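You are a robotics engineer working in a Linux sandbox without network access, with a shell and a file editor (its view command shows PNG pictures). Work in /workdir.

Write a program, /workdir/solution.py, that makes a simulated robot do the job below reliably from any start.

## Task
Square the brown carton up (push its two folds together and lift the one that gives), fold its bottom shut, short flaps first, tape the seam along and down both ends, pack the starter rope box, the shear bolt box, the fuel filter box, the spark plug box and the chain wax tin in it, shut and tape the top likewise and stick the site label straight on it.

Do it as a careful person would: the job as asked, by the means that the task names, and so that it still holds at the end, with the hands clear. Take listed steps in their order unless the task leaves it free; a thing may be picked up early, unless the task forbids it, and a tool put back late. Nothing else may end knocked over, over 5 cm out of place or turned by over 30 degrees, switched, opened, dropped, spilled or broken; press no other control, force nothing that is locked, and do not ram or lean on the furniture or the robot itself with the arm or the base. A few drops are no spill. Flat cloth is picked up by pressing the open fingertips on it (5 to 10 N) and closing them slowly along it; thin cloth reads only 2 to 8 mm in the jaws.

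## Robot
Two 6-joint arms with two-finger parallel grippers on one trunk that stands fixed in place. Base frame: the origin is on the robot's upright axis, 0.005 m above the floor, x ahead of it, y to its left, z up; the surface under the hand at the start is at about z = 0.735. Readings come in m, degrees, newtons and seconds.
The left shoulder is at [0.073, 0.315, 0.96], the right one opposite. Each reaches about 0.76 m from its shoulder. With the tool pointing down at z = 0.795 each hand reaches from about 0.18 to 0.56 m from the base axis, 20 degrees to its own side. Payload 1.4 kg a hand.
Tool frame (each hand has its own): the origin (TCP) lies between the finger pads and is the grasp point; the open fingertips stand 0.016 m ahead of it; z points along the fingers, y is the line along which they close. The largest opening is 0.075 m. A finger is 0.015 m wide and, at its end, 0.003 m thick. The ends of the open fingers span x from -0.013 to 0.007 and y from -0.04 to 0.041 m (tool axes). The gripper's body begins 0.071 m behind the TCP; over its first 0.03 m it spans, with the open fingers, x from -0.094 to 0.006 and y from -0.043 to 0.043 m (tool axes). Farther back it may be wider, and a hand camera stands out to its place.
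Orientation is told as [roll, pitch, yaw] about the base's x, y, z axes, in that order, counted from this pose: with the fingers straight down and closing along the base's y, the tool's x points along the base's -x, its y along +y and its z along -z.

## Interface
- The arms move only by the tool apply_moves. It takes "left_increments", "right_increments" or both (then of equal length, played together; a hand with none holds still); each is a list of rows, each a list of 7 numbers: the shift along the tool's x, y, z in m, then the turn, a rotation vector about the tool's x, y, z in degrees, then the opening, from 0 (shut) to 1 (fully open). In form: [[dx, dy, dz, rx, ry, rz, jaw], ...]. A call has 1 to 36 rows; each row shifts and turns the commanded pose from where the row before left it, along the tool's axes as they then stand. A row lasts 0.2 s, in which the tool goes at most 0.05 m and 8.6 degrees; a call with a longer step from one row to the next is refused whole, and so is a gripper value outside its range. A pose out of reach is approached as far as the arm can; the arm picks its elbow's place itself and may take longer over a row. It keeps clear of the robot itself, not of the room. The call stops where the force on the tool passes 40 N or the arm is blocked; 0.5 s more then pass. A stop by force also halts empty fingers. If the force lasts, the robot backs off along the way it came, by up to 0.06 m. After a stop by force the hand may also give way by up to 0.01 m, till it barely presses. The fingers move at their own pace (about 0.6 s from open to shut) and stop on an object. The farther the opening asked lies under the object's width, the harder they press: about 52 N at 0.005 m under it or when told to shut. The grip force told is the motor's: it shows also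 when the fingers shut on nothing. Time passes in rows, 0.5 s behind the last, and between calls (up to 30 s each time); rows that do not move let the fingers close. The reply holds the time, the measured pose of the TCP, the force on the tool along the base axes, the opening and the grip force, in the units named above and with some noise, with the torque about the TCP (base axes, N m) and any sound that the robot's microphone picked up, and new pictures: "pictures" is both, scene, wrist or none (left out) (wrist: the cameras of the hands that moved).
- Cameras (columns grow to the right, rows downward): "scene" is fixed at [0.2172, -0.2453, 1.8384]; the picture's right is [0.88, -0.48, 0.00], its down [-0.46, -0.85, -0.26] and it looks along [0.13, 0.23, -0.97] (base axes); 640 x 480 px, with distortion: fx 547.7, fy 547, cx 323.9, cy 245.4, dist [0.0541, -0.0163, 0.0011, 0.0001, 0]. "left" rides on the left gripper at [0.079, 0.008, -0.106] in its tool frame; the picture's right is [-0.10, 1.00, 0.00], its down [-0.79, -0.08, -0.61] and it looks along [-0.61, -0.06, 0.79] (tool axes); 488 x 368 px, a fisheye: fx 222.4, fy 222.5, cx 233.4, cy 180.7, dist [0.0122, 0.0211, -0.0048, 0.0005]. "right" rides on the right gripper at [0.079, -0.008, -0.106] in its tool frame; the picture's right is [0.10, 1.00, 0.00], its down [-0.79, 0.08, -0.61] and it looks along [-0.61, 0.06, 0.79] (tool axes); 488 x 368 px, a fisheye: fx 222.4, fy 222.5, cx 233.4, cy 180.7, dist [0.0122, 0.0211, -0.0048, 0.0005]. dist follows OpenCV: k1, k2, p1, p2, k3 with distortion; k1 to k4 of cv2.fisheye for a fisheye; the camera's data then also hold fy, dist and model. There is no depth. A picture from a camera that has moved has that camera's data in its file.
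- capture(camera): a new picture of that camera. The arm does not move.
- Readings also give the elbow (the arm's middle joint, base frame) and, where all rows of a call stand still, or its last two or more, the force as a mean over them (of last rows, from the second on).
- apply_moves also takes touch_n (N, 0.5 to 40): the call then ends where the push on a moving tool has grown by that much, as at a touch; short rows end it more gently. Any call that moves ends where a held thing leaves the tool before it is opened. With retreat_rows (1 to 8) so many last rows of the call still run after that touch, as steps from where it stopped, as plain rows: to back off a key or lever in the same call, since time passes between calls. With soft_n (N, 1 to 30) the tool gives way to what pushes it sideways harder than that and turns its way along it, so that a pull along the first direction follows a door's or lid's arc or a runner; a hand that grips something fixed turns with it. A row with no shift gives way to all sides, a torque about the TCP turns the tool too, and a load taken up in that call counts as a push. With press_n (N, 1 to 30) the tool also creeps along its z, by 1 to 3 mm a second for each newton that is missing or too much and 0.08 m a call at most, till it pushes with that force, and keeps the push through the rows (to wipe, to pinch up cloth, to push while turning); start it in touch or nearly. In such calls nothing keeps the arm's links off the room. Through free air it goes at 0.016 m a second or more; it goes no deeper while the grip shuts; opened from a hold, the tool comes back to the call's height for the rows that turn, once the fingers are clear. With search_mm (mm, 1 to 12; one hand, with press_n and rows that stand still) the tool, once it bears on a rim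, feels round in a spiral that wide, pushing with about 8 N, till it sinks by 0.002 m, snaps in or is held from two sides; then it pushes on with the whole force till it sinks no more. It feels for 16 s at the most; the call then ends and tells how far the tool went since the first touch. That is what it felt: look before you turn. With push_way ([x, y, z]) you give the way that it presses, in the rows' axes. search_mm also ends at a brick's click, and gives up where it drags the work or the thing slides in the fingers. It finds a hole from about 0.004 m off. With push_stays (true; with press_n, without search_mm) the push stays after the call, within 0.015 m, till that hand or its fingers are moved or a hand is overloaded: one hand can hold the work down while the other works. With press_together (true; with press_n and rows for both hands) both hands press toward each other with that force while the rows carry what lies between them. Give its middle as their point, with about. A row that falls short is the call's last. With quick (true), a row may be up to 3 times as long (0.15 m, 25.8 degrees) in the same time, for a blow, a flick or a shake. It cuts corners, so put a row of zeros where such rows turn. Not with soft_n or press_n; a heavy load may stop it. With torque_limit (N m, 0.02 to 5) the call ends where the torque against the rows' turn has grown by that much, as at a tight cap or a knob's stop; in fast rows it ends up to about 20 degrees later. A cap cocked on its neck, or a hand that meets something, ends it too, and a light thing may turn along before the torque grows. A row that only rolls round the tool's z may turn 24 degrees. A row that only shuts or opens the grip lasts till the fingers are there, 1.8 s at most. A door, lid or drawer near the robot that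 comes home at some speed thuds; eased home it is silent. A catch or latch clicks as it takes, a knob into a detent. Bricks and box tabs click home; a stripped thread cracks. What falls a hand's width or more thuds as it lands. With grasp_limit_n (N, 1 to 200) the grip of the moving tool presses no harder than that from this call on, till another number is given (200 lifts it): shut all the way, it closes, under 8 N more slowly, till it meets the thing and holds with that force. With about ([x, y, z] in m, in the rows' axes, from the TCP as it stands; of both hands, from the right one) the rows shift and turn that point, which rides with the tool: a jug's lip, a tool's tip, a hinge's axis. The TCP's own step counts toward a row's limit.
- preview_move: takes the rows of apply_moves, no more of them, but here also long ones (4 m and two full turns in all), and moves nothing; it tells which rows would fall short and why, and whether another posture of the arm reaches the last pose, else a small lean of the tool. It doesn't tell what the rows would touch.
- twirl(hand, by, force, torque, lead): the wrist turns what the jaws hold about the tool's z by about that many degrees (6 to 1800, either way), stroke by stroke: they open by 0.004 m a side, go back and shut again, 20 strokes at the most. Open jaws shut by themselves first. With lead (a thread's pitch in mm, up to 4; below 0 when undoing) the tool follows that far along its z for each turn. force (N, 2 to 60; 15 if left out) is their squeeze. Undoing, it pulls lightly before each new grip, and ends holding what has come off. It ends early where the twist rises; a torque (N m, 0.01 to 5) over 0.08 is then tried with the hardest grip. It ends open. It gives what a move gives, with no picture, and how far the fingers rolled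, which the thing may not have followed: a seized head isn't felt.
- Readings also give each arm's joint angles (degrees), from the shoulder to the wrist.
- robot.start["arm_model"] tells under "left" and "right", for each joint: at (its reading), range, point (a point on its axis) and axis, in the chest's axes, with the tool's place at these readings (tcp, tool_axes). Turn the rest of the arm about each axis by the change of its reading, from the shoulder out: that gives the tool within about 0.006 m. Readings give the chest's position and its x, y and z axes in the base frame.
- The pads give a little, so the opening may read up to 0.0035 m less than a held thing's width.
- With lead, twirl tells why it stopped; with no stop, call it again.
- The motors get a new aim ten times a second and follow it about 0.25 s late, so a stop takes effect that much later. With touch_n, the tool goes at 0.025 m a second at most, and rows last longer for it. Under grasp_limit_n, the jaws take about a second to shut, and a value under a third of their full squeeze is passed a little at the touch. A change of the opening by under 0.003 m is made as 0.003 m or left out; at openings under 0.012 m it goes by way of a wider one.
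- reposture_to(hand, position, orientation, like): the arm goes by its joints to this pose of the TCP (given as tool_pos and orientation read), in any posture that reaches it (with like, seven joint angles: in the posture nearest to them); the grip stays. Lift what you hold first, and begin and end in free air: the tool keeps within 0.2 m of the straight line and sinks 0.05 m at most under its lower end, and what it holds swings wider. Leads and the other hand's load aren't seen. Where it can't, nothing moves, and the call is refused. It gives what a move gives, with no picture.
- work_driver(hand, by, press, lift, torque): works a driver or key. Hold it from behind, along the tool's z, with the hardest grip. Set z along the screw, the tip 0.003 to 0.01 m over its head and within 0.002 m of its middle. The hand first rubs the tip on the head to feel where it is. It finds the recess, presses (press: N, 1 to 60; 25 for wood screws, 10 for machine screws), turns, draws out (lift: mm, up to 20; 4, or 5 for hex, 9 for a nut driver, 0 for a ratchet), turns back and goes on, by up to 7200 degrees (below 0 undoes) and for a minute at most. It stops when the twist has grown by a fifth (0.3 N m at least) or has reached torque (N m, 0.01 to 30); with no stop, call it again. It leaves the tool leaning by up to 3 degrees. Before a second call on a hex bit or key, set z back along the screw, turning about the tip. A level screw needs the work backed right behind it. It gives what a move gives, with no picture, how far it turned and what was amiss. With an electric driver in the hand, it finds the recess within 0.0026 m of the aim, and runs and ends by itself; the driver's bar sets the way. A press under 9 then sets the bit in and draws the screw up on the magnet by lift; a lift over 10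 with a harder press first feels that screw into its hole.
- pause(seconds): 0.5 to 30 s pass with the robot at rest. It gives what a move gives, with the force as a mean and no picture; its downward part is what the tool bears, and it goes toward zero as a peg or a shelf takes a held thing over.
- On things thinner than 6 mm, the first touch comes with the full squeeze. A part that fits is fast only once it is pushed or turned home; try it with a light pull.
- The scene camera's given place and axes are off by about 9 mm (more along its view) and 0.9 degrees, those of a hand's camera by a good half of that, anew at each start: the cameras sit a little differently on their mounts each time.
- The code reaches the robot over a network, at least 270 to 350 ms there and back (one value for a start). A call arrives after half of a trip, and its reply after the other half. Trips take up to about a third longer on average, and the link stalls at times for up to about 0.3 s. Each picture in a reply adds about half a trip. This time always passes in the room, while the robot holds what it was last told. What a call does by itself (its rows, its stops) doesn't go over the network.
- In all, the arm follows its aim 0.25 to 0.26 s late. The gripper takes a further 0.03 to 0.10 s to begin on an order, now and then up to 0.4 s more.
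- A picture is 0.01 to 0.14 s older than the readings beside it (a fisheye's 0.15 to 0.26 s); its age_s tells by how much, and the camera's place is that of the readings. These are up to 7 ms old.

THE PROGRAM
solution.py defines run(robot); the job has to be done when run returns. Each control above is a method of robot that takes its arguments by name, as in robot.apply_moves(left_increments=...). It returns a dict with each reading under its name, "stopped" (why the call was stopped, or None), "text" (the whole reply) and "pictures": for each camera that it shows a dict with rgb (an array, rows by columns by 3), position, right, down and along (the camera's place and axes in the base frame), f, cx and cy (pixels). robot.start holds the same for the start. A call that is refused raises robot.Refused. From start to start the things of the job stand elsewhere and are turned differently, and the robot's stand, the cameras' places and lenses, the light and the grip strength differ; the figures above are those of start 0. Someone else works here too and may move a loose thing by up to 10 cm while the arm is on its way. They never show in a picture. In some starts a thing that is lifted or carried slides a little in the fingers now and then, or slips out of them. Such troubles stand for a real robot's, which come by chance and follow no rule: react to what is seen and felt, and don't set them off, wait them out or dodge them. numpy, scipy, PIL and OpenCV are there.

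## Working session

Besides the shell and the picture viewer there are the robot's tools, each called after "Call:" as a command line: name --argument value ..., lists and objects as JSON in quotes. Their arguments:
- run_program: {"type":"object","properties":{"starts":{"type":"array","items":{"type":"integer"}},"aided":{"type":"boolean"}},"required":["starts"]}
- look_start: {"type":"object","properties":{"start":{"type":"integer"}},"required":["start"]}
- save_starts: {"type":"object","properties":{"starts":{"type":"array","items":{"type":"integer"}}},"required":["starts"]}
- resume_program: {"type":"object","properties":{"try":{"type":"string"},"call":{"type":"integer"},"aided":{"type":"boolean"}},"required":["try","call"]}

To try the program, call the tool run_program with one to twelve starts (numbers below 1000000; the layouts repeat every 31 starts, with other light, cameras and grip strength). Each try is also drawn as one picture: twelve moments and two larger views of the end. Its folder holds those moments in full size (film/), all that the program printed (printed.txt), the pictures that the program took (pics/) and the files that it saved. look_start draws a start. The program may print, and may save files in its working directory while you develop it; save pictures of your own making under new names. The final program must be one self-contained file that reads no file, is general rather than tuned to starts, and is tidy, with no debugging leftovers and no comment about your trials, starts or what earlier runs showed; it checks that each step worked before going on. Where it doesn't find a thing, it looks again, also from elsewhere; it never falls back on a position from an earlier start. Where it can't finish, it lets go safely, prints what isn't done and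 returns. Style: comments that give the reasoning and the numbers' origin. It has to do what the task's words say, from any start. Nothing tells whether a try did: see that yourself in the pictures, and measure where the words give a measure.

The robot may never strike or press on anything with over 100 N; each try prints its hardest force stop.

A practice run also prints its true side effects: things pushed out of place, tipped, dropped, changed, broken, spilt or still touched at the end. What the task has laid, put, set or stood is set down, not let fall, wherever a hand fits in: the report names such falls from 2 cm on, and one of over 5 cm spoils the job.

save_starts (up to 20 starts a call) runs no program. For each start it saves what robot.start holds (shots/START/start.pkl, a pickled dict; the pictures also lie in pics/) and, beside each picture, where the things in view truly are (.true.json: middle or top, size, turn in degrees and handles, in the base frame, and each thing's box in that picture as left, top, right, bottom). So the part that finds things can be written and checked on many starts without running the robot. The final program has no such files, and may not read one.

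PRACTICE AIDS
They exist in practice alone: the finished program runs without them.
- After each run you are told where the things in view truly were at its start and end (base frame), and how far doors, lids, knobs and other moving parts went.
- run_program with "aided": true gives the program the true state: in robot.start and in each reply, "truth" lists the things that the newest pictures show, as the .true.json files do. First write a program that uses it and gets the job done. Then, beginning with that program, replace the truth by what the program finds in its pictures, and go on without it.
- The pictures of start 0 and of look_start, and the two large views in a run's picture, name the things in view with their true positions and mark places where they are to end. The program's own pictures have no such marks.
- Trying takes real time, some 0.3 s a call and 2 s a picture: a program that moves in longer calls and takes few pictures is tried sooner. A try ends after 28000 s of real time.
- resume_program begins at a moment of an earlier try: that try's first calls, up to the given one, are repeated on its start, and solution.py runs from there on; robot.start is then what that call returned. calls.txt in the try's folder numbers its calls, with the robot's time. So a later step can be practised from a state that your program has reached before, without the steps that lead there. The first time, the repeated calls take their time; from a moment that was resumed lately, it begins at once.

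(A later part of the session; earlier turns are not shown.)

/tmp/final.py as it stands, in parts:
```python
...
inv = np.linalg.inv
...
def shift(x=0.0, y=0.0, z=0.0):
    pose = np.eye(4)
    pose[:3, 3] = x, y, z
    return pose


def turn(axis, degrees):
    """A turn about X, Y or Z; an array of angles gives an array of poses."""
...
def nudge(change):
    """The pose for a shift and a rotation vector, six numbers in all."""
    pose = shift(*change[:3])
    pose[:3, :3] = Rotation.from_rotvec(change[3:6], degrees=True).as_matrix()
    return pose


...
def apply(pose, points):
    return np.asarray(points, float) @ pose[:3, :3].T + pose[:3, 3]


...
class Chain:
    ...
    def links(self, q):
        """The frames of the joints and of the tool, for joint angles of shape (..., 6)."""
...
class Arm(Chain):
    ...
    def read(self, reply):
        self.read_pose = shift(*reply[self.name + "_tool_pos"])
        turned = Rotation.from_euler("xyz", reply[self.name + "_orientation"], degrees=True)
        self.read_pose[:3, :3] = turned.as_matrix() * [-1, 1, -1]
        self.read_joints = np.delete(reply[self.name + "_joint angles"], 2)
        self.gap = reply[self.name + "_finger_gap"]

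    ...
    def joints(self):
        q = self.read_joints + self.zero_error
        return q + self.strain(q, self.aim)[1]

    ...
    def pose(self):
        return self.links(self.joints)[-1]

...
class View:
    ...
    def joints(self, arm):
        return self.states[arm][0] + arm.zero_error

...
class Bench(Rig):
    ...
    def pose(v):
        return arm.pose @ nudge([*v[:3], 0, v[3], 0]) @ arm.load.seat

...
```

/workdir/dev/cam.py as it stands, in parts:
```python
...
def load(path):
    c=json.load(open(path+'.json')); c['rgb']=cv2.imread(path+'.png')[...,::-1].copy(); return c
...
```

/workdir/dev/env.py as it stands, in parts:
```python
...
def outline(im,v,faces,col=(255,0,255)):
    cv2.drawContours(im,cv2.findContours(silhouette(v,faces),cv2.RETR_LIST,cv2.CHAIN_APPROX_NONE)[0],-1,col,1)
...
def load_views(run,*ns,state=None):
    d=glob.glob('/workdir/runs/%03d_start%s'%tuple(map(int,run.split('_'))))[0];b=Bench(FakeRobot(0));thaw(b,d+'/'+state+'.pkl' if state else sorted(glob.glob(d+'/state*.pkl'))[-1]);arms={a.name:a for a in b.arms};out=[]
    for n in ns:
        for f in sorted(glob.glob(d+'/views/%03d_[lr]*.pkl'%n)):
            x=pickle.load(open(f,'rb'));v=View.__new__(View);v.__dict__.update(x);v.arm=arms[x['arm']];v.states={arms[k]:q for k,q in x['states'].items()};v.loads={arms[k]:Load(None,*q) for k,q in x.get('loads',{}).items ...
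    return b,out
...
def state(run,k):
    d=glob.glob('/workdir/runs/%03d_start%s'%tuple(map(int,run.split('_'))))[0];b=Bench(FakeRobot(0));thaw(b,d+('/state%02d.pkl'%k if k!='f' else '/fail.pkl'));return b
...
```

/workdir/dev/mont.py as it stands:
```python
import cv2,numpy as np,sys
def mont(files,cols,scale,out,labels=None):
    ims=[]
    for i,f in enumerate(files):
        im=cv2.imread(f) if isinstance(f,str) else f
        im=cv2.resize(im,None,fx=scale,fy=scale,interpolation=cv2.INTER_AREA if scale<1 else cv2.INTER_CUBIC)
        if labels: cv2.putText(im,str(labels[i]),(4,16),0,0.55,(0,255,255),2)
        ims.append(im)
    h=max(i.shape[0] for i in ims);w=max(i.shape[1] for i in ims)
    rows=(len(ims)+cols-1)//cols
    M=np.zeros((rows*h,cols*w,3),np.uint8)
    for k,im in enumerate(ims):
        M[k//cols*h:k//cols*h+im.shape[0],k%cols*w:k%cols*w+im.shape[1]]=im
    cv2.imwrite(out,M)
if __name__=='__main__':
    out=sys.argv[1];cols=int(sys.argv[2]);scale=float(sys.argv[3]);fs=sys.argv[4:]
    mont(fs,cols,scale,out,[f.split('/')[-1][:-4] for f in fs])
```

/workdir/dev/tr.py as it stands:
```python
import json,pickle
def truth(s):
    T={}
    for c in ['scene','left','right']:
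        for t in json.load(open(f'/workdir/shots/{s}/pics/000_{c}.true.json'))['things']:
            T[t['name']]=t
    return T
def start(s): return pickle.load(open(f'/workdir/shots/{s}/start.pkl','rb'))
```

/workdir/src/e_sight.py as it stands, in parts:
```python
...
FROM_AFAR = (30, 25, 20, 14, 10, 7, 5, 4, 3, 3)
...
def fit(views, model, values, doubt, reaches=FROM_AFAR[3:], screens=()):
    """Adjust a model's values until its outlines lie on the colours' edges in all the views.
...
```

View /workdir/v/a.png

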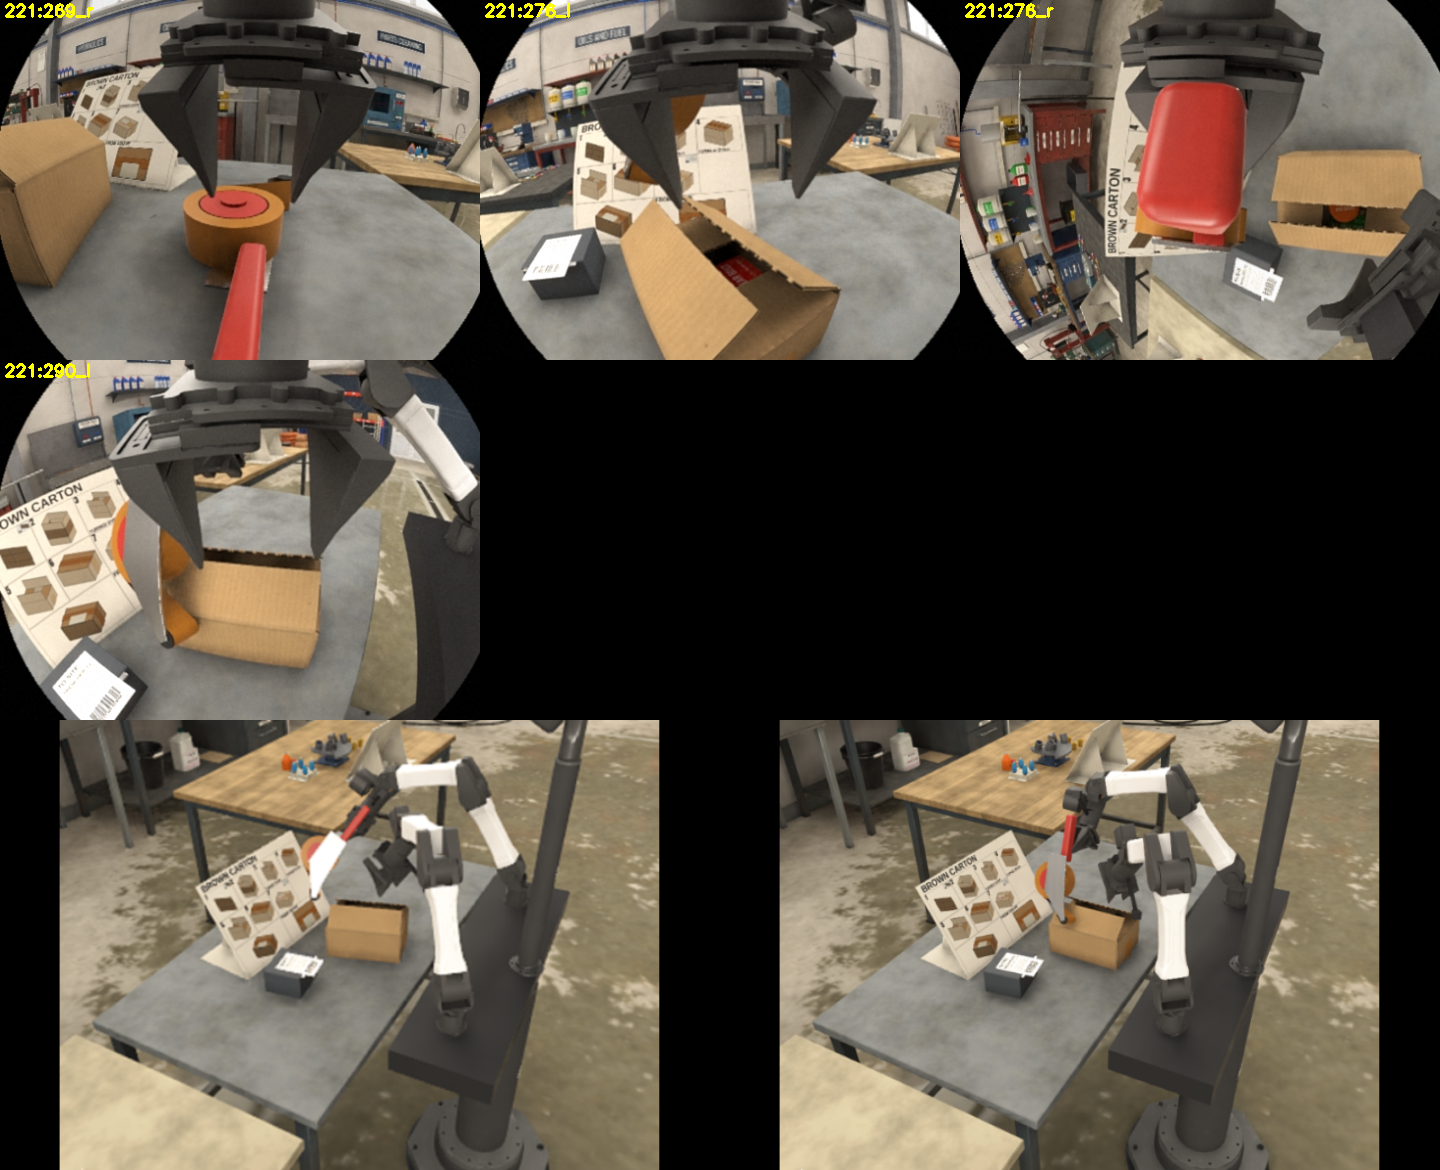

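```bash
cd /workdir && python3 - <<'E'
exec(open('/workdir/dev/env.py').read())
import time
ims=[]
for n in (277,294,313):
    b,(v,)=load_views('158_221',n);arm=v.arm;load=v.loads.pop(arm);P=arm.links(v.joints(arm))[-1];g=b.gun
    F=[]
    t=time.time()
    for sl in (0.02,0.04,0.06,0.08,0.1):
        for sw in (-15,0,15):
            seat=turn(Y,sw)@load.seat@shift(sl)
            model=lambda x,seat=seat:{g.colour:apply(P@nudge([*x[:3],0,x[3],0])@seat,g.faces)}
            f=fit([v],model,np.zeros(4),[.006,.003,.006,6],FROM_AFAR);F.append((f,model))
            print(n,sl,sw,(f.values*[1e3,1e3,1e3,1]).round(1),'%.2f %d'%(f.match,f.shown),(inv(nudge([*f.values[:3],0,f.values[3],0])@seat)[:3,3]*1e3).round())
    print(time.time()-t)
    f,model=max(F,key=lambda f:f[0].match*min(f[0].shown,200))
    im=np.ascontiguousarray(v.rgb[...,::-1]);outline(im,v,model(f.values)['gun']);ims.append(im)
cv2.imwrite('/workdir/v/a.png',np.hstack(ims))
E
grep -n "FROM_AFAR" src/*.py | head; grep -n "def fit" -A48 src/e_sight.py
```

```text
277 0.02 -15 [-0.3 -2.3 -1.   0.8] 0.12 112 [-74. -15.  -4.]
277 0.02 0 [ 3.5  3.4 -3.5  1. ] 0.10 342 [-70. -21.  -4.]
277 0.02 15 [ 5.5  1.5 -2.6  2.2] 0.70 95 [-69. -19.  -0.]
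277 0.04 -15 [-7.4 -3.4 -3.8  5. ] 0.69 82 [-100.  -14.   -9.]
277 0.04 0 [ 3.7  7.  -9.8  4.2] 0.19 340 [-85. -25.  -8.]
277 0.04 15 [ 9.1  6.7 -7.4 -2.7] 0.39 174 [-83. -24.  -2.]
277 0.06 -15 [ 3.9 -3.4  0.4 -0.7] 0.61 76 [-111.  -14.   -1.]
277 0.06 0 [ 7.5 -3.4  1.5 -2.7] 0.27 188 [-109.  -14.    2.]
277 0.06 15 [ 17.5  11.4 -11.5  -4.8] 0.32 249 [-94. -29.   1.]
277 0.08 -15 [16.9 -3.4  5.3 -0.4] 0.40 106 [-120.  -14.    7.]
277 0.08 0 [0. 0. 0. 0.] 0.00 172 [-134.  -18.   -3.]
277 0.08 15 [0. 0. 0. 0.] 0.00 137 [-134.  -18.   -3.]
277 0.1 -15 [0. 0. 0. 0.] 0.00 21 [-154.  -18.   -3.]
277 0.1 0 [0. 0. 0. 0.] 0.00 210 [-154.  -18.   -3.]
277 0.1 15 [0. 0. 0. 0.] 0.00 212 [-154.  -18.   -3.]
0.2733922004699707
294 0.02 -15 [ 4.9  3.  -1.8  1.7] 0.06 229 [-69. -21.  -3.]
294 0.02 0 [ 3.7  3.7 -4.2  1.5] 0.12 333 [-69. -21.  -4.]
294 0.02 15 [21.1 -0.3  1.4 15. ] 0.67 161 [-66. -17.  17.]
294 0.04 -15 [-7.  -3.1 -3.3  4.4] 0.56 81 [-100.  -14.   -9.]
294 0.04 0 [  3.7   7.1 -10.    4.3] 0.21 303 [-85. -25.  -9.]
294 0.04 15 [ 9.2  6.9 -7.6 -2.6] 0.39 179 [-83. -24.  -2.]
294 0.06 -15 [ 4.4 -2.9  0.9 -1. ] 0.48 77 [-111.  -15.   -1.]
294 0.06 0 [ 8.  -3.8  1.7 -2.8] 0.26 192 [-108.  -14.    3.]
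294 0.06 15 [ 17.3  11.6 -11.8  -4.6] 0.36 223 [-94. -29.   1.]
294 0.08 -15 [ 0.8 -2.3 -0.3  0. ] 0.07 56 [-134.  -15.   -3.]
294 0.08 0 [0. 0. 0. 0.] 0.00 172 [-134.  -18.   -3.]
294 0.08 15 [0. 0. 0. 0.] 0.00 199 [-134.  -18.   -3.]
294 0.1 -15 [0. 0. 0. 0.] 0.00 21 [-154.  -18.   -3.]
294 0.1 0 [0. 0. 0. 0.] 0.00 210 [-154.  -18.   -3.]
294 0.1 15 [0. 0. 0. 0.] 0.00 132 [-154.  -18.   -3.]
0.2687976360321045
313 0.02 -15 [0. 0. 0. 0.] 0.00 112 [-74. -18.  -3.]
313 0.02 0 [ 8.4  4.8 -3.7  0.1] 0.11 325 [-65. -22.  -1.]
313 0.02 15 [ 6.1  1.4 -2.7  2.4] 0.63 97 [-69. -19.   0.]
313 0.04 -15 [-7.3 -3.2 -3.4  4.5] 0.61 82 [-100.  -14.   -9.]
313 0.04 0 [-0.4  1.7 -2.   1.9] 0.07 373 [-94. -19.  -5.]
313 0.04 15 [ 9.4  6.5 -6.4 -2.5] 0.36 163 [-83. -24.  -1.]
313 0.06 -15 [ 4.2 -1.7  1.2 -0.9] 0.43 77 [-111.  -16.   -1.]
313 0.06 0 [ 8.2 -4.   1.3 -2.6] 0.29 193 [-108.  -14.    2.]
313 0.06 15 [12.7  2.9  1.7 -5.1] 0.10 282 [-106.  -20.    7.]
313 0.08 -15 [17.7 -5.7  4.4 -0.5] 0.48 122 [-119.  -12.    7.]
313 0.08 0 [0. 0. 0. 0.] 0.00 172 [-134.  -18.   -3.]
313 0.08 15 [0. 0. 0. 0.] 0.00 137 [-134.  -18.   -3.]
313 0.1 -15 [0. 0. 0. 0.] 0.00 21 [-154.  -18.   -3.]
313 0.1 0 [0. 0. 0. 0.] 0.00 210 [-154.  -18.   -3.]
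313 0.1 15 [0. 0. 0. 0.] 0.00 132 [-154.  -18.   -3.]
0.2624025344848633
src/e_sight.py:180:FROM_AFAR = (30, 25, 20, 14, 10, 7, 5, 4, 3, 3)
src/e_sight.py:193:def fit(views, model, values, doubt, reaches=FROM_AFAR[3:], screens=()):
src/f_things.py:248:        return fit(views, model, [x, y, yaw, self.corner, *self.flaps[:4]], doubt, FROM_AFAR, self.screens())
src/g_bench.py:309:                  [0.05, 0.05, 0.01, 1, 1, 3], FROM_AFAR)
src/h_carrying.py:102:                     [0.006, 0.003, 0.006, 6], reaches) for reaches in (FROM_AFAR[4:], FROM_AFAR))
src/n_label.py:112:                [0, 0, 0, 0], [0.02, 0.02, 0.005, 10], FROM_AFAR)
193:def fit(views, model, values, doubt, reaches=FROM_AFAR[3:], screens=()):
194-    """Adjust a model's values until its outlines lie on the colours' edges in all the views.
195-
196-    model(values) gives {colour: faces}. match is the share of the outline that lies within two
197-    pixels of an edge, shown the outline's length in pixels, doubt what is left of the first doubt.
198-    """
199-    first, doubt = np.array(values, float), np.array(doubt, float)
200-    values = first.copy()
201-    middle = np.vstack(list(model(values).values())).mean((0, 1))
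202-    sights = [unscreened(view, middle, screens) for view in views]
203-    for reach in reaches:
204-        parts = model(values)
205-        varied = [model(values + change) for change in np.diag(doubt * 1e-3)]
206-        normal, slope = np.eye(len(values)), (first - values) / doubt
207-        matched = shown = 0.0
208-        for colour, faces in parts.items():
209-            points = np.array([rims(each[colour], 12)[:, 1::2].reshape(-1, 3)
210-                               for each in [parts] + varied])
211-            for view, in_sight in zip(views, sights):
212-                shows, normals, lengths, misses = outline_misses(view, colour, faces, max(reach, 6), in_sight)
213-                pixels = view.project(points[:, shows])
214-                effect = ((pixels[1:] - pixels[0]) * normals).sum(-1) / 1e-3
215-                # About every 20 pixels of outline count as one measurement good to a pixel; close
216-                # by, where a pixel is under 1.5 mm, that is the unit instead.
217-                size = np.maximum(0.0015 * view.focal[0] / norm(points[0, shows] - view.pose[:3, 3]), 1)
218-                lengths = lengths / size
219-                weights = np.nan_to_num(lengths / 20 / (size ** 2 + (2.5 * misses / reach) ** 2))
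220-                normal += effect * weights @ effect.T
221-                slope += effect @ (weights * np.nan_to_num(misses))
222-                matched += lengths[np.abs(misses) <= 2 * size].sum()
223-                shown += lengths.sum()
224-        values += np.linalg.solve(normal, slope) * doubt
225-    return Fit(values, matched / max(shown, 1), shown, np.sqrt(np.diag(inv(normal))) * doubt)
```

View /workdir/v/a.png

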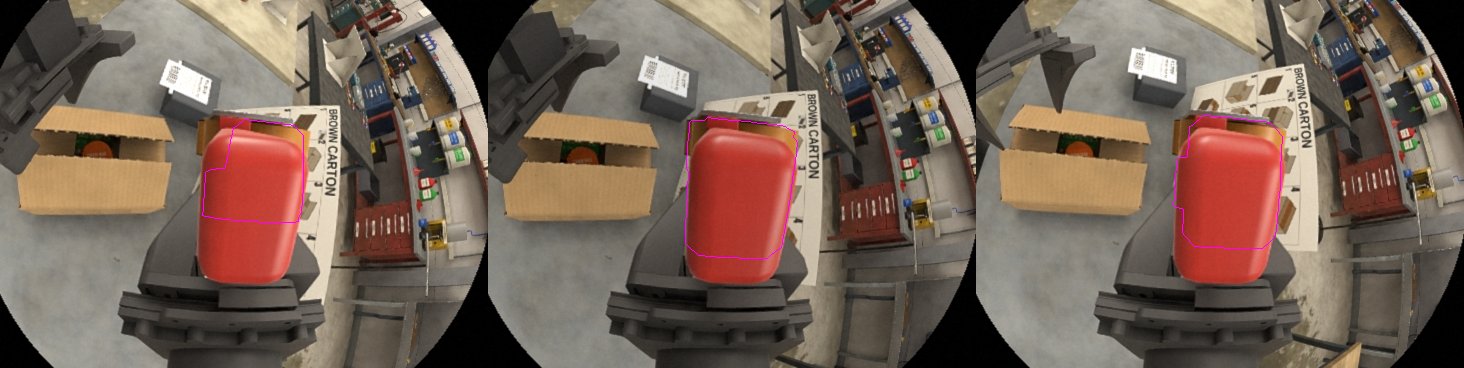

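```bash
cd /workdir && python3 - <<'E'
exec(open('/workdir/dev/env.py').read())
b=state('158_221','f')
r=b.right
print(r.pose.round(3)); print('gun believed', (r.pose@r.load.seat).round(3))
print([k for k in vars(b)])
print(b.table if hasattr(b,'table') else None)
E
grep -n "^def TRUE" -A25 dev/*.py | head -60; tail -3 runs/158_start221/log.txt | cut -c1-400
```

```text
[[ 0.102  0.995 -0.017  0.507]
 [ 0.564 -0.044  0.825 -0.086]
 [ 0.82  -0.094 -0.565  0.307]
 [ 0.     0.     0.     1.   ]]
gun believed [[-0.095  0.995 -0.042  0.519]
 [-0.012 -0.044 -0.999 -0.09 ]
 [-0.995 -0.094  0.016  0.251]
 [ 0.     0.     0.     1.   ]]
['robot', 'left', 'right', 'arms', 'table', 'leaflet', 'carton', 'gun', 'label', 'label_place', 'goods', 'things', 'loose', 'dice']
[[ 0.999  0.046  0.     0.577]
 [-0.046  0.999  0.    -0.071]
 [ 0.     0.     1.     0.   ]
 [ 0.     0.     0.     1.   ]]
dev/env.py:102:def TRUE(*a): return ""
dev/env.py-103-class G: n=0;seen={};truth={}
dev/env.py-104-def INSIDE(*a): return ""
dev/env.py-105-def apart(b,l,r,ld=Load(),who=False):
dev/env.py-106-    A,B=(arm_balls(a.links(a.joints_for(x.pose)[0]),x.gap or 0,L) for a,x,L in zip(b.arms,(l,r),(Load(),ld)));D=norm(A[:,None,:3]-B[:,:3])-A[:,3:]-B[:,3]
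dev/env.py-107-    i,j=np.unravel_index(D.argmin(),D.shape)
dev/env.py-108-    return (int(D.min()*1e3),A[i,3],B[j,3]) if who else int(D.min()*1e3)
dev/env.py-109-def scene_px(p,P):
dev/env.py-110-    R=np.array([p['right'],p['down'],p['along']]);q=(np.asarray(P,float)-p['position'])@R.T;u=q[...,:2]/q[...,2:];r=np.minimum((u**2).sum(-1,keepdims=True),1)
dev/env.py-111-    return u*(1+p['dist'][0]*r+p['dist'][1]*r*r)*[p['f'],p['fy']]+[p['cx'],p['cy']]
dev/env.py-112-def scene_overlay(s,b):
dev/env.py-113-    p=start(s)['pictures']['scene'];im=np.ascontiguousarray(p['rgb'][...,::-1]);z=(.96-b.left.shoulder[2,3])*Z
dev/env.py-114-    for F in (apply(b.table,TABLE_TOP),apply(b.leaflet.pose,LEAFLET_SHEET)): cv2.polylines(im,[np.int32(scene_px(p,rims(F)[0]+z))],True,(255,0,255),2)
dev/env.py-115-    return im
dev/env.py-116-def sent(a,x):
dev/env.py-117-    q=a.joints_for(x.pose)[0];return x._replace(pose=a.links(q+GIVE*a.torques(a.links(q),apply(x.pose,x.at),x.force))[-1])
--
dev/hook.py:8:def TRUE():
dev/hook.py-9-    S=G.seen
dev/hook.py-10-    return ' '.join('%s=%d'%(''.join(w[0] for w in n.split()),t['now']) for n,t in sorted(S.items()) if 'now' in t and abs(t['now'])>2 and n not in('back wall','right wall'))+''.join(' %s=%s %d'%(n[:5],S[n]['centre'][:2],S[n]['yaw']) for n in ('brown carton',) if n in S)
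dev/hook.py-11-def STATE(b,arms=None):
dev/hook.py-12-    return ' '.join('|%s e%s %.0fd F%s g%d'%(a.name[0],((apply(a.pose,a.aim.at)-apply(a.aim.pose,a.aim.at))*1e3).round().astype(int),norm(change_of(a.pose,a.aim.pose)[3:]),a.felt.round().astype(int),a.gap*1e3) for a in arms or b.arms)
dev/hook.py-13-def DBG(tag,level=1):
dev/hook.py-14-    b=G.b
dev/hook.py-15-    if level<=CFG.get('dbg',1):
dev/hook.py-16-        r=_call(b,'apply_moves',**{a.name+'_increments':[[0]*6+[float(a.aim.gap/OPENING)]] for a in b.arms},pictures=CFG.get('cams','both'))
dev/hook.py-17-        for a in b.arms:
dev/hook.py-18-            if a.name in r['pictures']: View(r['pictures'][a.name],a,b.arms)
dev/hook.py-19-    LOG('  >',tag,'#%d t=%.0f'%(G.n,G.t),STATE(b),TRUE())
dev/hook.py-20-_call0=Rig.call
dev/hook.py-21-def _call(s,control,**k):
dev/hook.py-22-    G.n+=1
dev/hook.py-23-    r=_call0(s,control,**k);G.t=r['t']
dev/hook.py-24-    for a in s.arms: a.felt=np.array(r[a.name+'_force'])
dev/hook.py-25-    G.seen={t['name'].replace('brown carton ',''):t for t in r.get('truth',[])};G.truth.update(G.seen)
dev/hook.py-26-    odd={a:v for a,v in r.items() if not a.startswith(('left_','right_','chest','left joints','right joints','stopped ')) and a not in('t','text','truth','pictures','stops so far') and v}
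dev/hook.py-27-    if 'scene' in (r.get('pictures') or {}): os.makedirs('views',exist_ok=True);pickle.dump(dict(r['pictures']['scene']),open('views/%03d_scene.pkl'%G.n,'wb'))
dev/hook.py-28-    if odd and list(odd)!=['heard'] or 'thud' in str(odd): LOG('  !! #%d'%G.n,odd,STATE(s))
dev/hook.py-29-    return r
dev/hook.py-30-Rig.call=_call
dev/hook.py-31-_move=Rig.move
dev/hook.py-32-def _mv(s,paths,speed=.12,rest=0,**k):
dev/hook.py-33-    n=CFG.get('split',0);L=max(map(len,paths.values()))
  FAILED #315 the tape gun is held up
roll:2527 <- tape_seam:2534 <- persist:1584 <- run:2931
  > fail #318 t=1082 |l e[ 5 -4  0] 1d F[1 0 0] g42 |r e[-2 -1 -4] 1d F[-3  1 -5] g21 btf=53 ftf=53 lbf=89 ltf=95 lw=91 rtf=94 brown=[0.425, 0.022] -1
```

```bash
cd /workdir && cat src/b_motion.py
```

```text
# ---------------------------------------------------------------- moving the arms

# The joints give like springs (degrees per N m, from 80 and 10 N m per radian), and friction makes
# them trail their command by TRAIL. Unseen by the motors, the links bend by a further 7 % of that
# give and the gears have a little play. All this is fed forward, so that a hand gets to where it
# is sent and pushes there with the force that is asked.
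GIVE = np.degrees(1 / np.array([80, 80, 80, 10, 10, 10]))
TRAIL = np.array([0.2, 0.68, 0.6, 0.46, 0.41, 0.37])
BEND, PLAY = 0.07 * GIVE, 0.12
SWEEP = np.array([1.7, 1.7, 1.4, 1, 1, 1])  # how far a degree of each joint moves the hand
NO_FORCE = np.zeros(3)
FINGERTIP = TIP * Z

# Where a hand is to go: the tool's pose, the jaws' gap (None keeps it), the force that it is to
# exert there and the point of the tool frame that exerts it.
Aim = namedtuple("Aim", "pose gap force at", defaults=(None, NO_FORCE, FINGERTIP))
# What a hand carries: its weight, and its centre of mass, pose and shape in the tool frame.
Load = namedtuple("Load", "thing weight centre seat blocks balls",
                  defaults=(None, 0.0, FINGERTIP, None, (), np.zeros((0, 4))))


class Arm(Chain):
    """One arm: what it was last told, what it reads, and how its readings are off."""

    def __init__(self, name, reply):
        super().__init__(SIDES[name], 0.74)  # good to a centimetre; the survey measures it
        self.name = name
        self.zero_error = np.zeros(6)
        self.heading = np.zeros(6)  # the way each joint last went, from -1 to 1
        self.load = Load()
        self.read(reply)
        self.command, self.astray = self.read_pose, False  # astray: the command is only a guess
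        self.mount = inv(self.read_pose) @ camera_pose(reply["pictures"][name])
        self.aim = Aim(self.links(self.read_joints)[-1], OPENING)
        self.grey = None  # the table's colour in this hand's camera
        self.motor_aim = self.read_joints

    def read(self, reply):
        self.read_pose = shift(*reply[self.name + "_tool_pos"])
        turned = Rotation.from_euler("xyz", reply[self.name + "_orientation"], degrees=True)
        self.read_pose[:3, :3] = turned.as_matrix() * [-1, 1, -1]
        self.read_joints = np.delete(reply[self.name + "_joint angles"], 2)
        self.gap = reply[self.name + "_finger_gap"]

    def strain(self, q, aim):
        """The joint torques from load and push, and the joints' unread bending with them."""
        frames = self.links(q)
        outer = (self.torques(frames, apply(frames[-1], aim.at), -aim.force)
                 + self.torques(frames, apply(frames[-1], self.load.centre), -self.load.weight * Z))
        total = outer + self.own_weight(frames)
        # The play is taken up the way the torque goes; an unloaded link lags behind its motor.
        return outer, BEND * total + PLAY * np.tanh(total * GIVE * 9 - self.heading * 2)

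    @property
    def joints(self):
        q = self.read_joints + self.zero_error
        return q + self.strain(q, self.aim)[1]

    @property
    def pose(self):
        return self.links(self.joints)[-1]

    @property
    def tip(self):
        return apply(self.pose, FINGERTIP)

    @property
    def miss(self):
        """How far the point that it works with is from its aim."""
        return apply(self.pose, self.aim.at) - apply(self.aim.pose, self.aim.at)

    def command_for(self, aim):
        """The pose, as the robot reads poses, to which it has to be sent to reach an aim."""
        q, margin = self.joints_for(aim.pose)
        if margin < -4:  # more than any zero error could make up for
            raise Failed(f"the {self.name} hand cannot reach that far")
        outer, bent = self.strain(q, aim)
        q = q - self.zero_error - GIVE * outer
        self.heading = np.clip(self.heading + (q - self.motor_aim) / 0.12, -1, 1)
        self.motor_aim = q
        # The elbow is kept a little bent: stretched, it could go over to the other side.
        q = np.clip(q - bent + TRAIL * self.heading, JOINT_LOW + [1, 1, 18, 1, 1, 1], JOINT_HIGH - 1)
        return Chain(self.side).links(q)[-1]

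    def increment(self, command, gap):
        row = [*change_of(self.command, command).tolist(), float(gap / OPENING)]
        self.command, self.aim = command, self.aim._replace(gap=gap)
        return row


def off(aim, way, force=NO_FORCE):
    """An aim moved some way; it pushes only if a force is given."""
    return Aim(shift(*way) @ aim.pose, aim.gap, force, aim.at)


def touching(frame, place, attitude, point=FINGERTIP, force=NO_FORCE, gap=0.0):
    """The aim that puts a point of the fingers at a place, all told in a frame."""
    return Aim(frame @ shift(*place - apply(attitude, point)) @ attitude, gap, frame[:3, :3] @ force,
               np.array(point))


def blend(a, b, share):
    """An aim part of the way from a to b; b's point of action goes along a straight line."""
    at = shift(*b.at)
    return Aim(between(a.pose @ at, b.pose @ at, share) @ inv(at), a.gap if b.gap is None else b.gap,
               a.force + (b.force - a.force) * share, b.at)


def rows_needed(a, b, step, swing):
    change = change_of(a, b)
    return int(max(norm(change[:3]) / step, norm(change[3:]) / swing) + 0.999)


def in_step(paths, speed, rest):
    """Each arm's aims along its path, in rows of 0.2 s; a turn counts as a shift 0.2 m from its
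    axis, and a force builds up by 2 N a row at most."""
    ways = {arm: [arm.aim] for arm in paths}
    for k in range(max(map(len, paths.values())) + rest):
        legs = [(ways[arm][-1], path[min(k, len(path) - 1)]) for arm, path in paths.items()]
        count = max(max(rows_needed(a.pose, b.pose, 0.2 * speed, np.degrees(speed)),
                        int(norm(b.force - a.force) / 2), 1) for a, b in legs)
        for way, (a, b) in zip(ways.values(), legs):
            way += [blend(a, b, (n + 1) / count) for n in range(count)]
    return {arm: way[1:] for arm, way in ways.items()}


def within_limits(rows):
    """Rows of (command, gap) for each arm, cut up where they pass the robot's 0.05 m or 8.6 degrees."""
    short, last = [], {arm: (arm.command, None) for arm in rows[0]}
    for row in rows:
        parts = max(1, *(rows_needed(last[arm][0], row[arm][0], 0.049, 8.5) for arm in row))
        short += [{arm: (between(last[arm][0], command, (n + 1) / parts), gap)
                   for arm, (command, gap) in row.items()} for n in range(parts)]
        last = row
    return short


def eased(routes):
    """Joint angles, row by row, along lines from each arm's aim through its route: 9 degrees a row,
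    with four rows to gather speed and as many to lose it, so that no load is shaken loose."""
    routes = {arm: np.array([arm.joints_for(arm.aim.pose)[0], *route]) for arm, route in routes.items()}
    along = {arm: np.r_[0, np.cumsum(norm(np.diff(route, axis=0) * SWEEP))]
             for arm, route in routes.items()}
    count = int(max(way[-1] for way in along.values()) / 9) + 4
    shares = np.cumsum(np.minimum(np.minimum(np.arange(count) + 1, count - np.arange(count)), 4))
    return {arm: np.transpose([np.interp(shares / shares[-1] * along[arm][-1], along[arm], column)
                               for column in route.T]) for arm, route in routes.items()}


class Rig:
    """The robot with both its arms."""

    def __init__(self, robot):
        self.robot = robot
        self.left, self.right = self.arms = [Arm(name, robot.start) for name in SIDES]

    def call(self, control, **arguments):
        try:
            reply = getattr(self.robot, control)(**arguments)
        except self.robot.Refused as refusal:
            raise Failed(f"{control} was refused: {refusal}") from refusal
        for arm in self.arms:
            arm.read(reply)
        return reply

    def move(self, paths, speed=0.12, rest=0, **options):
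        """Take arms through their lists of aims, in step with each other, and then stand still
        for some rows. Returns the last reply, with all that was heard on the way."""
        ways, heard = in_step(paths, speed, rest), ""
        rows = within_limits([{arm: (arm.command_for(aim), aim.gap) for arm, aim in zip(ways, aims)}
                              for aims in zip(*ways.values())])
        for first in range(0, len(rows), 36):  # the most that a call takes
            part = {arm.name + "_increments": [arm.increment(*row[arm]) for row in rows[first:first + 36]]
                    for arm in paths}
            reply = self.call("apply_moves", **part, **options)
            heard += str(reply.get("heard") or "")
            if reply["stopped"] or any("out of reach" in key for key in reply):
                self.lose_track(self.arms)
                raise Failed(f"a move ended early ({reply['stopped'] or 'out of reach'})")
        for arm, way in ways.items():
            arm.aim = way[-1]
        return dict(reply, heard=heard)

    def lose_track(self, arms):
        """After a broken-off call both hands' commands are unknown; going to the pose as read sets
        one. Near the other arm the robot may refuse that."""
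        for arm in arms:
            arm.command, arm.astray = arm.read_pose, True
            angles = Rotation.from_matrix(arm.command[:3, :3] * [-1, 1, -1]).as_euler("xyz", degrees=True)
            with contextlib.suppress(Failed):
                self.call("reposture_to", hand=arm.name, position=arm.command[:3, 3].tolist(),
                          orientation=angles.tolist())
                arm.astray = False
            arm.aim = Aim(arm.pose, arm.aim.gap)

    def shut(self, arm, grip):
        """Shut the jaws with some force; the reply may come while they still creep."""
        for _ in range(5):
            before = arm.gap
            self.move({arm: [arm.aim._replace(gap=0)]}, grasp_limit_n=grip)
            if before - arm.gap < 0.001:
                return

    def swing(self, ways, gap=None):
        """Take arms through joint angles, one set of them a row."""
        paths = {arm: [Aim(pose, gap) for pose in arm.links(way)[:, -1]] for arm, way in ways.items()}
        self.lose_track([arm for arm in ways if arm.astray])
        self.move(paths, speed=0.5)
        if astray := [arm for arm in ways if arm.astray]:
            self.lose_track(astray)
            self.move({arm: paths[arm][-1:] for arm in astray})

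    def look(self, arms=None):
        """New views from the hands' cameras. A picture is up to 0.26 s old and the arm trails by
        as much again, so the arms first stand still."""
        arms = arms or self.arms
        reply = self.move({arm: [arm.aim] for arm in arms}, pictures="wrist")
        return [View(reply["pictures"][arm.name], arm, self.arms) for arm in arms]
```

```bash
cd /workdir && sed -n 1,290p src/g_bench.py
```

```text
# ---------------------------------------------------------------- looking and finding ways

# Paths, grasps and places are offered as (cost, option) pairs. A cost is a mere preference, told as
# the clearance in metres that is worth giving up to avoid that option.
AMPLE = 0.015  # more clearance than this is no better: a hand gets within about 5 mm of its aim
Choice = namedtuple("Choice", "score room option")


def clearance(arm, path, blocks):
    frames = arm.links(arm.joints_for(np.array([aim.pose for aim in path]))[0])
    return distance_to(blocks, arm_balls(frames, arm.gap, arm.load)).min()


def room(arm, path, blocks, load=None):
    """The least clearance along a path of aims; a degree from a joint's stop counts as 1.5 mm.
    Only the fingers and what they hold may touch the table."""
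    q, margin = arm.joints_for(np.array([aim.pose for aim in path]))
    if margin.min() < 0:
        return -1.0
    frames = arm.links(q)
    gap = max(arm.gap if aim.gap is None else aim.gap for aim in path)
    spare = min(0.0015 * margin.min(), (body_balls(frames) @ [0, 0, 1, -1]).min() + 0.005,
                distance_to(blocks, arm_balls(frames, gap, load or arm.load)).min())
    # For a push the hand is sent farther than it gets, and the robot refuses that near its chest.
    sent = [at + GIVE * arm.torques(links, apply(aim.pose, aim.at), aim.force)
            for at, links, aim in zip(q, frames, path) if spare > 0 and norm(aim.force) > 6]
    return min(spare, distance_to(CHEST, body_balls(arm.links(sent))).min()) if sent else spare


def rate(options, room_for):
    """Of (cost, option) pairs, the one with the most room beyond its cost."""
    chosen = Choice(-1.0, -1.0, None)
    for cost, option in sorted(options, key=lambda pair: pair[0]):
        if AMPLE - cost <= chosen.score:
            break
        spare = min(room_for(option), AMPLE)
        if spare > 0 and spare - cost > chosen.score:
            chosen = Choice(spare - cost, spare, option)
    return chosen


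def needed(option, what):
    if option is None:
        raise Failed(f"there is no room to {what}")
    return option


def choose(options, room_for, what):
    return needed(rate(options, room_for).option, what)


def best_path(arm, options, blocks, load=None):
    return rate(options, lambda path: room(arm, path, blocks, load)).option


def best_room(arm, options, blocks, load=None):
    return rate(options, lambda path: room(arm, path, blocks, load)).room


def choose_path(arm, options, blocks, what):
    return needed(best_path(arm, options, blocks), what)


def swept_by(arm, path, load=None):
    return [each for aim in path for each in
            arm_blocks(arm.links(arm.joints_for(aim.pose)[0]), aim.gap or 0, load or arm.load)]


def carried(change, path):
    """A path that has gone along with a thing's change of pose."""
    return [aim._replace(pose=change @ aim.pose, force=change[:3, :3] @ aim.force) for aim in path]


class Bench(Rig):
    """The robot at its table, with all that lies on it."""

    def __init__(self, robot):
        super().__init__(robot)
        self.table = None
        self.leaflet = Thing("leaflet", "white", LEAFLET_SHEET, LEAFLET_BOXES, range(-30, 31, 10))
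        self.carton = Carton()
        self.gun = Gun()
        self.label = Thing("label", "white", LABEL_SHEET, FEEDER_BOXES, range(-60, 61, 10),
                           FEEDER_HEIGHT)
        self.label_place = None  # on the carton's top, once it is laid
        self.goods = [Good(name, *looks) for name, looks in GOODS.items()]
        self.things = [self.leaflet, self.carton, self.gun, self.label, *self.goods]
        self.loose = [*self.goods, self.gun]
        for thing in self.things:  # the leaflet stands behind them all
            thing.neighbours = [other for other in self.things[1:] if other is not thing]
        self.dice = np.random.default_rng(0)

    def obstacles(self, *but):
        return CHEST + [each for thing in self.things if thing not in but for each in thing.blocks()]

    def fixtures(self):
        """What has to stay where it is."""
        return self.obstacles(self.carton, *self.loose)

    def other(self, arm):
        return self.arms[arm is self.left]

    def other_arm(self, arm, aim=None):
        """The other arm, where it is or at an aim, with the distance that the robot keeps from it."""
        return [(at, half + 0.015) for at, half in swept_by(self.other(arm), [aim or self.other(arm).aim])]

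    def on_table(self, points):
        """How far points are inside the table's rim."""
        inside = np.asarray(points)[..., :2] - self.table[:2, 3]
        return (TABLE_HALF - np.abs(inside @ self.table[:2, :2])).min(-1)

    def route(self, arm, goal, blocks, berth=0.03):
        """Joint angles that lead to an aim round the blocks: the shortest way through poses
        scattered above the straight one, of which only as many legs are checked as need be."""
        gap = max(arm.gap, goal.gap or 0)
        ends = np.array([arm.aim.pose, goal.pose])
        q = arm.joints_for(ends)[0]
        near = q[0] + (q[1] - q[0]) * self.dice.uniform(-0.1, 1.1, (300, 1)) + self.dice.normal(0, 12, (300, 6))
        near[:, 1:3] -= self.dice.uniform(0, 30, (300, 2))  # shoulder and elbow raise the hand
        near = np.vstack([near, *(q - lift * np.eye(6)[1] for lift in (10, 20, 30))])
        nodes, margin = arm.joints_for(np.vstack([*(shift(z=z) @ ends for z in (0.04, 0.08, 0.14, 0.2)),
                                                  arm.links(near)[:, -1]]))
        nodes = np.vstack([q, nodes[margin > 6]])

        def free_space(joints):
            table = block(-2, 2, -2, 2, -1, 0)
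            return distance_to([*blocks, table], arm_balls(arm.links(joints), gap, arm.load))

        # A swing gives things a wide berth, except near its ends where they are closer.
        spare = free_space(q)

        def clear(joints):
            least = np.minimum(spare - 0.003 + berth / 60 * norm(joints[:, None] - q), berth).min(1)
            return free_space(joints) >= least

        nodes = nodes[clear(nodes)]
        cost, checked = norm((nodes[:, None] - nodes) * SWEEP) + 10, set()
        while len(checked) < 300:
            before, chain = dijkstra(cost, indices=0, return_predecessors=True)[1], [1]
            while chain[0] > 0:
                chain.insert(0, before[chain[0]])
            if chain[0] < 0:
                break
            legs = [leg for leg in zip(chain, chain[1:]) if leg not in checked]
            if not legs:
                return nodes[chain[1:]]
            a, b = legs[0]
            checked.add((a, b))
            if not clear(np.linspace(nodes[a], nodes[b], int(cost[a, b] / 4))).all():
                cost[a, b] = cost[b, a] = np.inf
        if berth > 0.01:
            return self.route(arm, goal, blocks, berth / 2)
        raise Failed(f"the {arm.name} arm finds no free way")

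    def travel(self, goals):
        """Take arms through free air to their aims: together if they stay apart, else in turn."""
        for arm, goal in goals.items():
            if goal.gap is not None:
                if arm.load.thing:
                    raise Failed(f"the {arm.name} hand is not free")
                arm.aim = arm.aim._replace(gap=goal.gap)
        if len(goals) == 2:
            ways = eased({arm: self.route(arm, goals[arm], self.obstacles()) for arm in goals})
            left, right = (arm.links(ways[arm]) for arm in self.arms)
            if all(distance_to(arm_blocks(a, OPENING, self.left.load),
                               arm_balls(b, OPENING, self.right.load)) > 0.04
                   for a, b in zip(left, right)):
                self.swing(ways)
                return
        for arm in sorted(goals, key=lambda arm: -room(arm, [goals[arm]], self.other_arm(arm))):
            self.swing(eased({arm: self.route(arm, goals[arm], self.obstacles() + self.other_arm(arm))}))

    def withdraw(self):
        """Take hands that touch something back into free air; off a flap they draw back lengthwise."""
        for arm in self.arms:
            ways = [((back + up + 2 * out) / 100,
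                     [Aim(shift(0, out * arm.side, up) @ arm.pose @ shift(z=-back) @ turn(Y, -pitch))])
                    for back, up, pitch in ((0, 0, 0), (0, 0.06, 0), (0.06, 0, 0), (0.05, 0.04, 0),
                                            (0.05, 0.1, 10), (0.05, 0.15, 20)) for out in (0, 0.05)]
            on_flap = not arm.load.blocks and arm.gap > arm.aim.gap + 0.0015
            path = (best_path(arm, ways[4 * on_flap:], self.obstacles() + self.other_arm(arm))
                    or best_path(arm, ways[2 + 2 * on_flap:], CHEST) or ways[0][1])
            with contextlib.suppress(Failed):  # then it stays as far as it has got
                if on_flap:
                    self.move({arm: [Aim(arm.pose, max(arm.gap, 0.03))]}, rest=2)
                self.move({arm: path}, speed=0.06)

    def free_arms(self):
        return [arm for arm in self.arms if not arm.load.blocks]

    def viewpoint(self, arm, point, distance, blocks, aside=0.0):
        """A pose from which a hand's camera, on its own side of a point, looks down at it."""
        way = np.degrees(np.arctan2(*(point - arm.shoulder[:3, 3])[1::-1])) - arm.side * (15 + aside)
        options = []
        for yaw, pitch, further in itertools.product(range(-40, 41, 20), (-10, 5, 20, 35, 50),
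                                                     (1, 0.8, 1.2, 1.5)):
            # The middle of what the fingers leave of the picture is 20 degrees off their line.
            pose = (hand(point, way + yaw, pitch) @ turn(Y, -20) @ shift(z=-distance * further)
                    @ turn(Y, 20) @ shift(*FINGERTIP - arm.mount[:3, 3]))
            options.append(((abs(yaw) + abs(pitch - 25)) / 4000 + abs(further - 1) / 50, Aim(pose)))
        return rate(options, lambda aim: room(arm, [aim], blocks) - 0.015).option

    def views_of(self, point, arms, distance=0.36, aside=0.0):
        goals = {}
        for arm in arms:
            # An arm that stays, or whose pose is chosen already, is in the way of this one.
            beside = self.other_arm(arm, *goals.values()) if goals or len(arms) == 1 else []
            goals[arm] = self.viewpoint(arm, point, distance, self.obstacles() + beside, aside) or arm.aim
        self.travel(goals)
        return self.look(arms)

    def approach(self, paths, watched=False):
        """Bring hands to the start of their paths. An idle arm that is in the way or is to watch
        goes first, if it can to where it sees the carton."""
        for arm, path in paths.items():
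            idle, swept = self.other(arm), swept_by(arm, path)
            if idle not in paths and (watched or clearance(idle, [idle.aim], swept) < 0.05):
                blocks = self.obstacles() + self.other_arm(idle) + [(at, half + 0.05) for at, half in swept]
                aims = (self.viewpoint(idle, point, 0.36, blocks, 15)
                        for point in np.linspace(self.carton.body[:3, 3], [0.5, 0.45 * idle.side, 0], 4))
                self.travel({idle: next(filter(None, aims), idle.aim)})
        self.travel({arm: path[0] for arm, path in paths.items()})

    def free_for(self, thing):
        """The cells of the ground plan on which to look for a thing: the gun and the leaflet have
        the colours of several others."""
        cells = np.dstack([GROUND, np.zeros(GROUND.shape) + 0.01])[:, :, None]
        alike = [each for other in (self.gun, self.leaflet) if other is not thing
                 for each in other.blocks()]
        borne = distance_to(self.label.blocks(), cells) < 0.02 if thing.floor else self.on_table(GROUND) > -0.03
        return borne & (distance_to(alike, cells) > 0)

    def seen_in(self, thing, views):
        """Whether the views show a thing, where it was or elsewhere; its pose is then set."""
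        return (thing.pose is not None and thing.refit(views)
                or thing.accept(thing.best_fit(views, self.free_for(thing))))

    def find(self, thing, views=()):
        """Locate a thing in the views at hand; failing that, look at it, and then all round."""
        if views and self.seen_in(thing, views):
            return
        self.withdraw()
        arms = self.free_arms()
        if thing.pose is not None:
            middle = apply(thing.pose, thing.faces.mean((0, 1)))
            nearest = min(arms, key=lambda arm: norm(arm.shoulder[:3, 3] - middle))
            for distance, aside in ((0.38, 0), (0.45, -25)):
                views = self.views_of(middle, arms if thing is self.carton else [nearest], distance, aside)
                if self.seen_in(thing, views):
                    return
        views = []
        for arm in arms:
            for x, y in ((0.45, 0.05), (0.6, 0.3), (0.55, 0.55), (0.35, 0.45)):
                views += self.views_of(np.array([x, y * arm.side, 0]), [arm], 0.4, -15)
        if not self.seen_in(thing, views):
            raise Failed(f"the {thing.name} is nowhere to be seen")

    def reach_for(self, thing, plan):
        """Bring hands to the start of the paths that plan() gives, and return these paths as they
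        have to run for where the thing is seen from there: it may have been moved meanwhile."""
        for _ in range(4):
            paths, before = plan(), thing.pose
            self.approach(paths, thing is self.carton)
            views = self.look(self.arms if thing is self.carton else list(paths))
            in_sight = thing.refit(views)
            if not in_sight:
                self.find(thing, views)
            if about_the_same(before, thing.pose):
                paths = {arm: carried(thing.pose @ inv(before), path) for arm, path in paths.items()}
                if not in_sight:
                    self.approach(paths)
                return paths
            if norm(change_of(before, thing.pose)[:3]) > 0.03:
                break
        raise Failed(f"the {thing.name} is not where the hands expect it")

    def reach_for_carton(self, options, what, arms=None):
        """The same at the carton, for each hand by the best of its options(arm)."""
        return self.reach_for(self.carton, lambda: {
            arm: choose_path(arm, options(arm), self.obstacles(self.carton), what) for arm in arms or self.arms})

    def recognise(self, *states):
        """Look at the carton afresh, and tell which of some likenesses it has: the first, if in doubt."""
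        carton = self.carton
        carton.become(states[0])
        views = self.views_of(carton.body[:3, 3], self.free_arms())
        fits = [state.best_fit(views, self.free_for(carton)) for state in states]
        best = np.argmax([found.match - 0.02 * k for k, found in enumerate(fits)])
```

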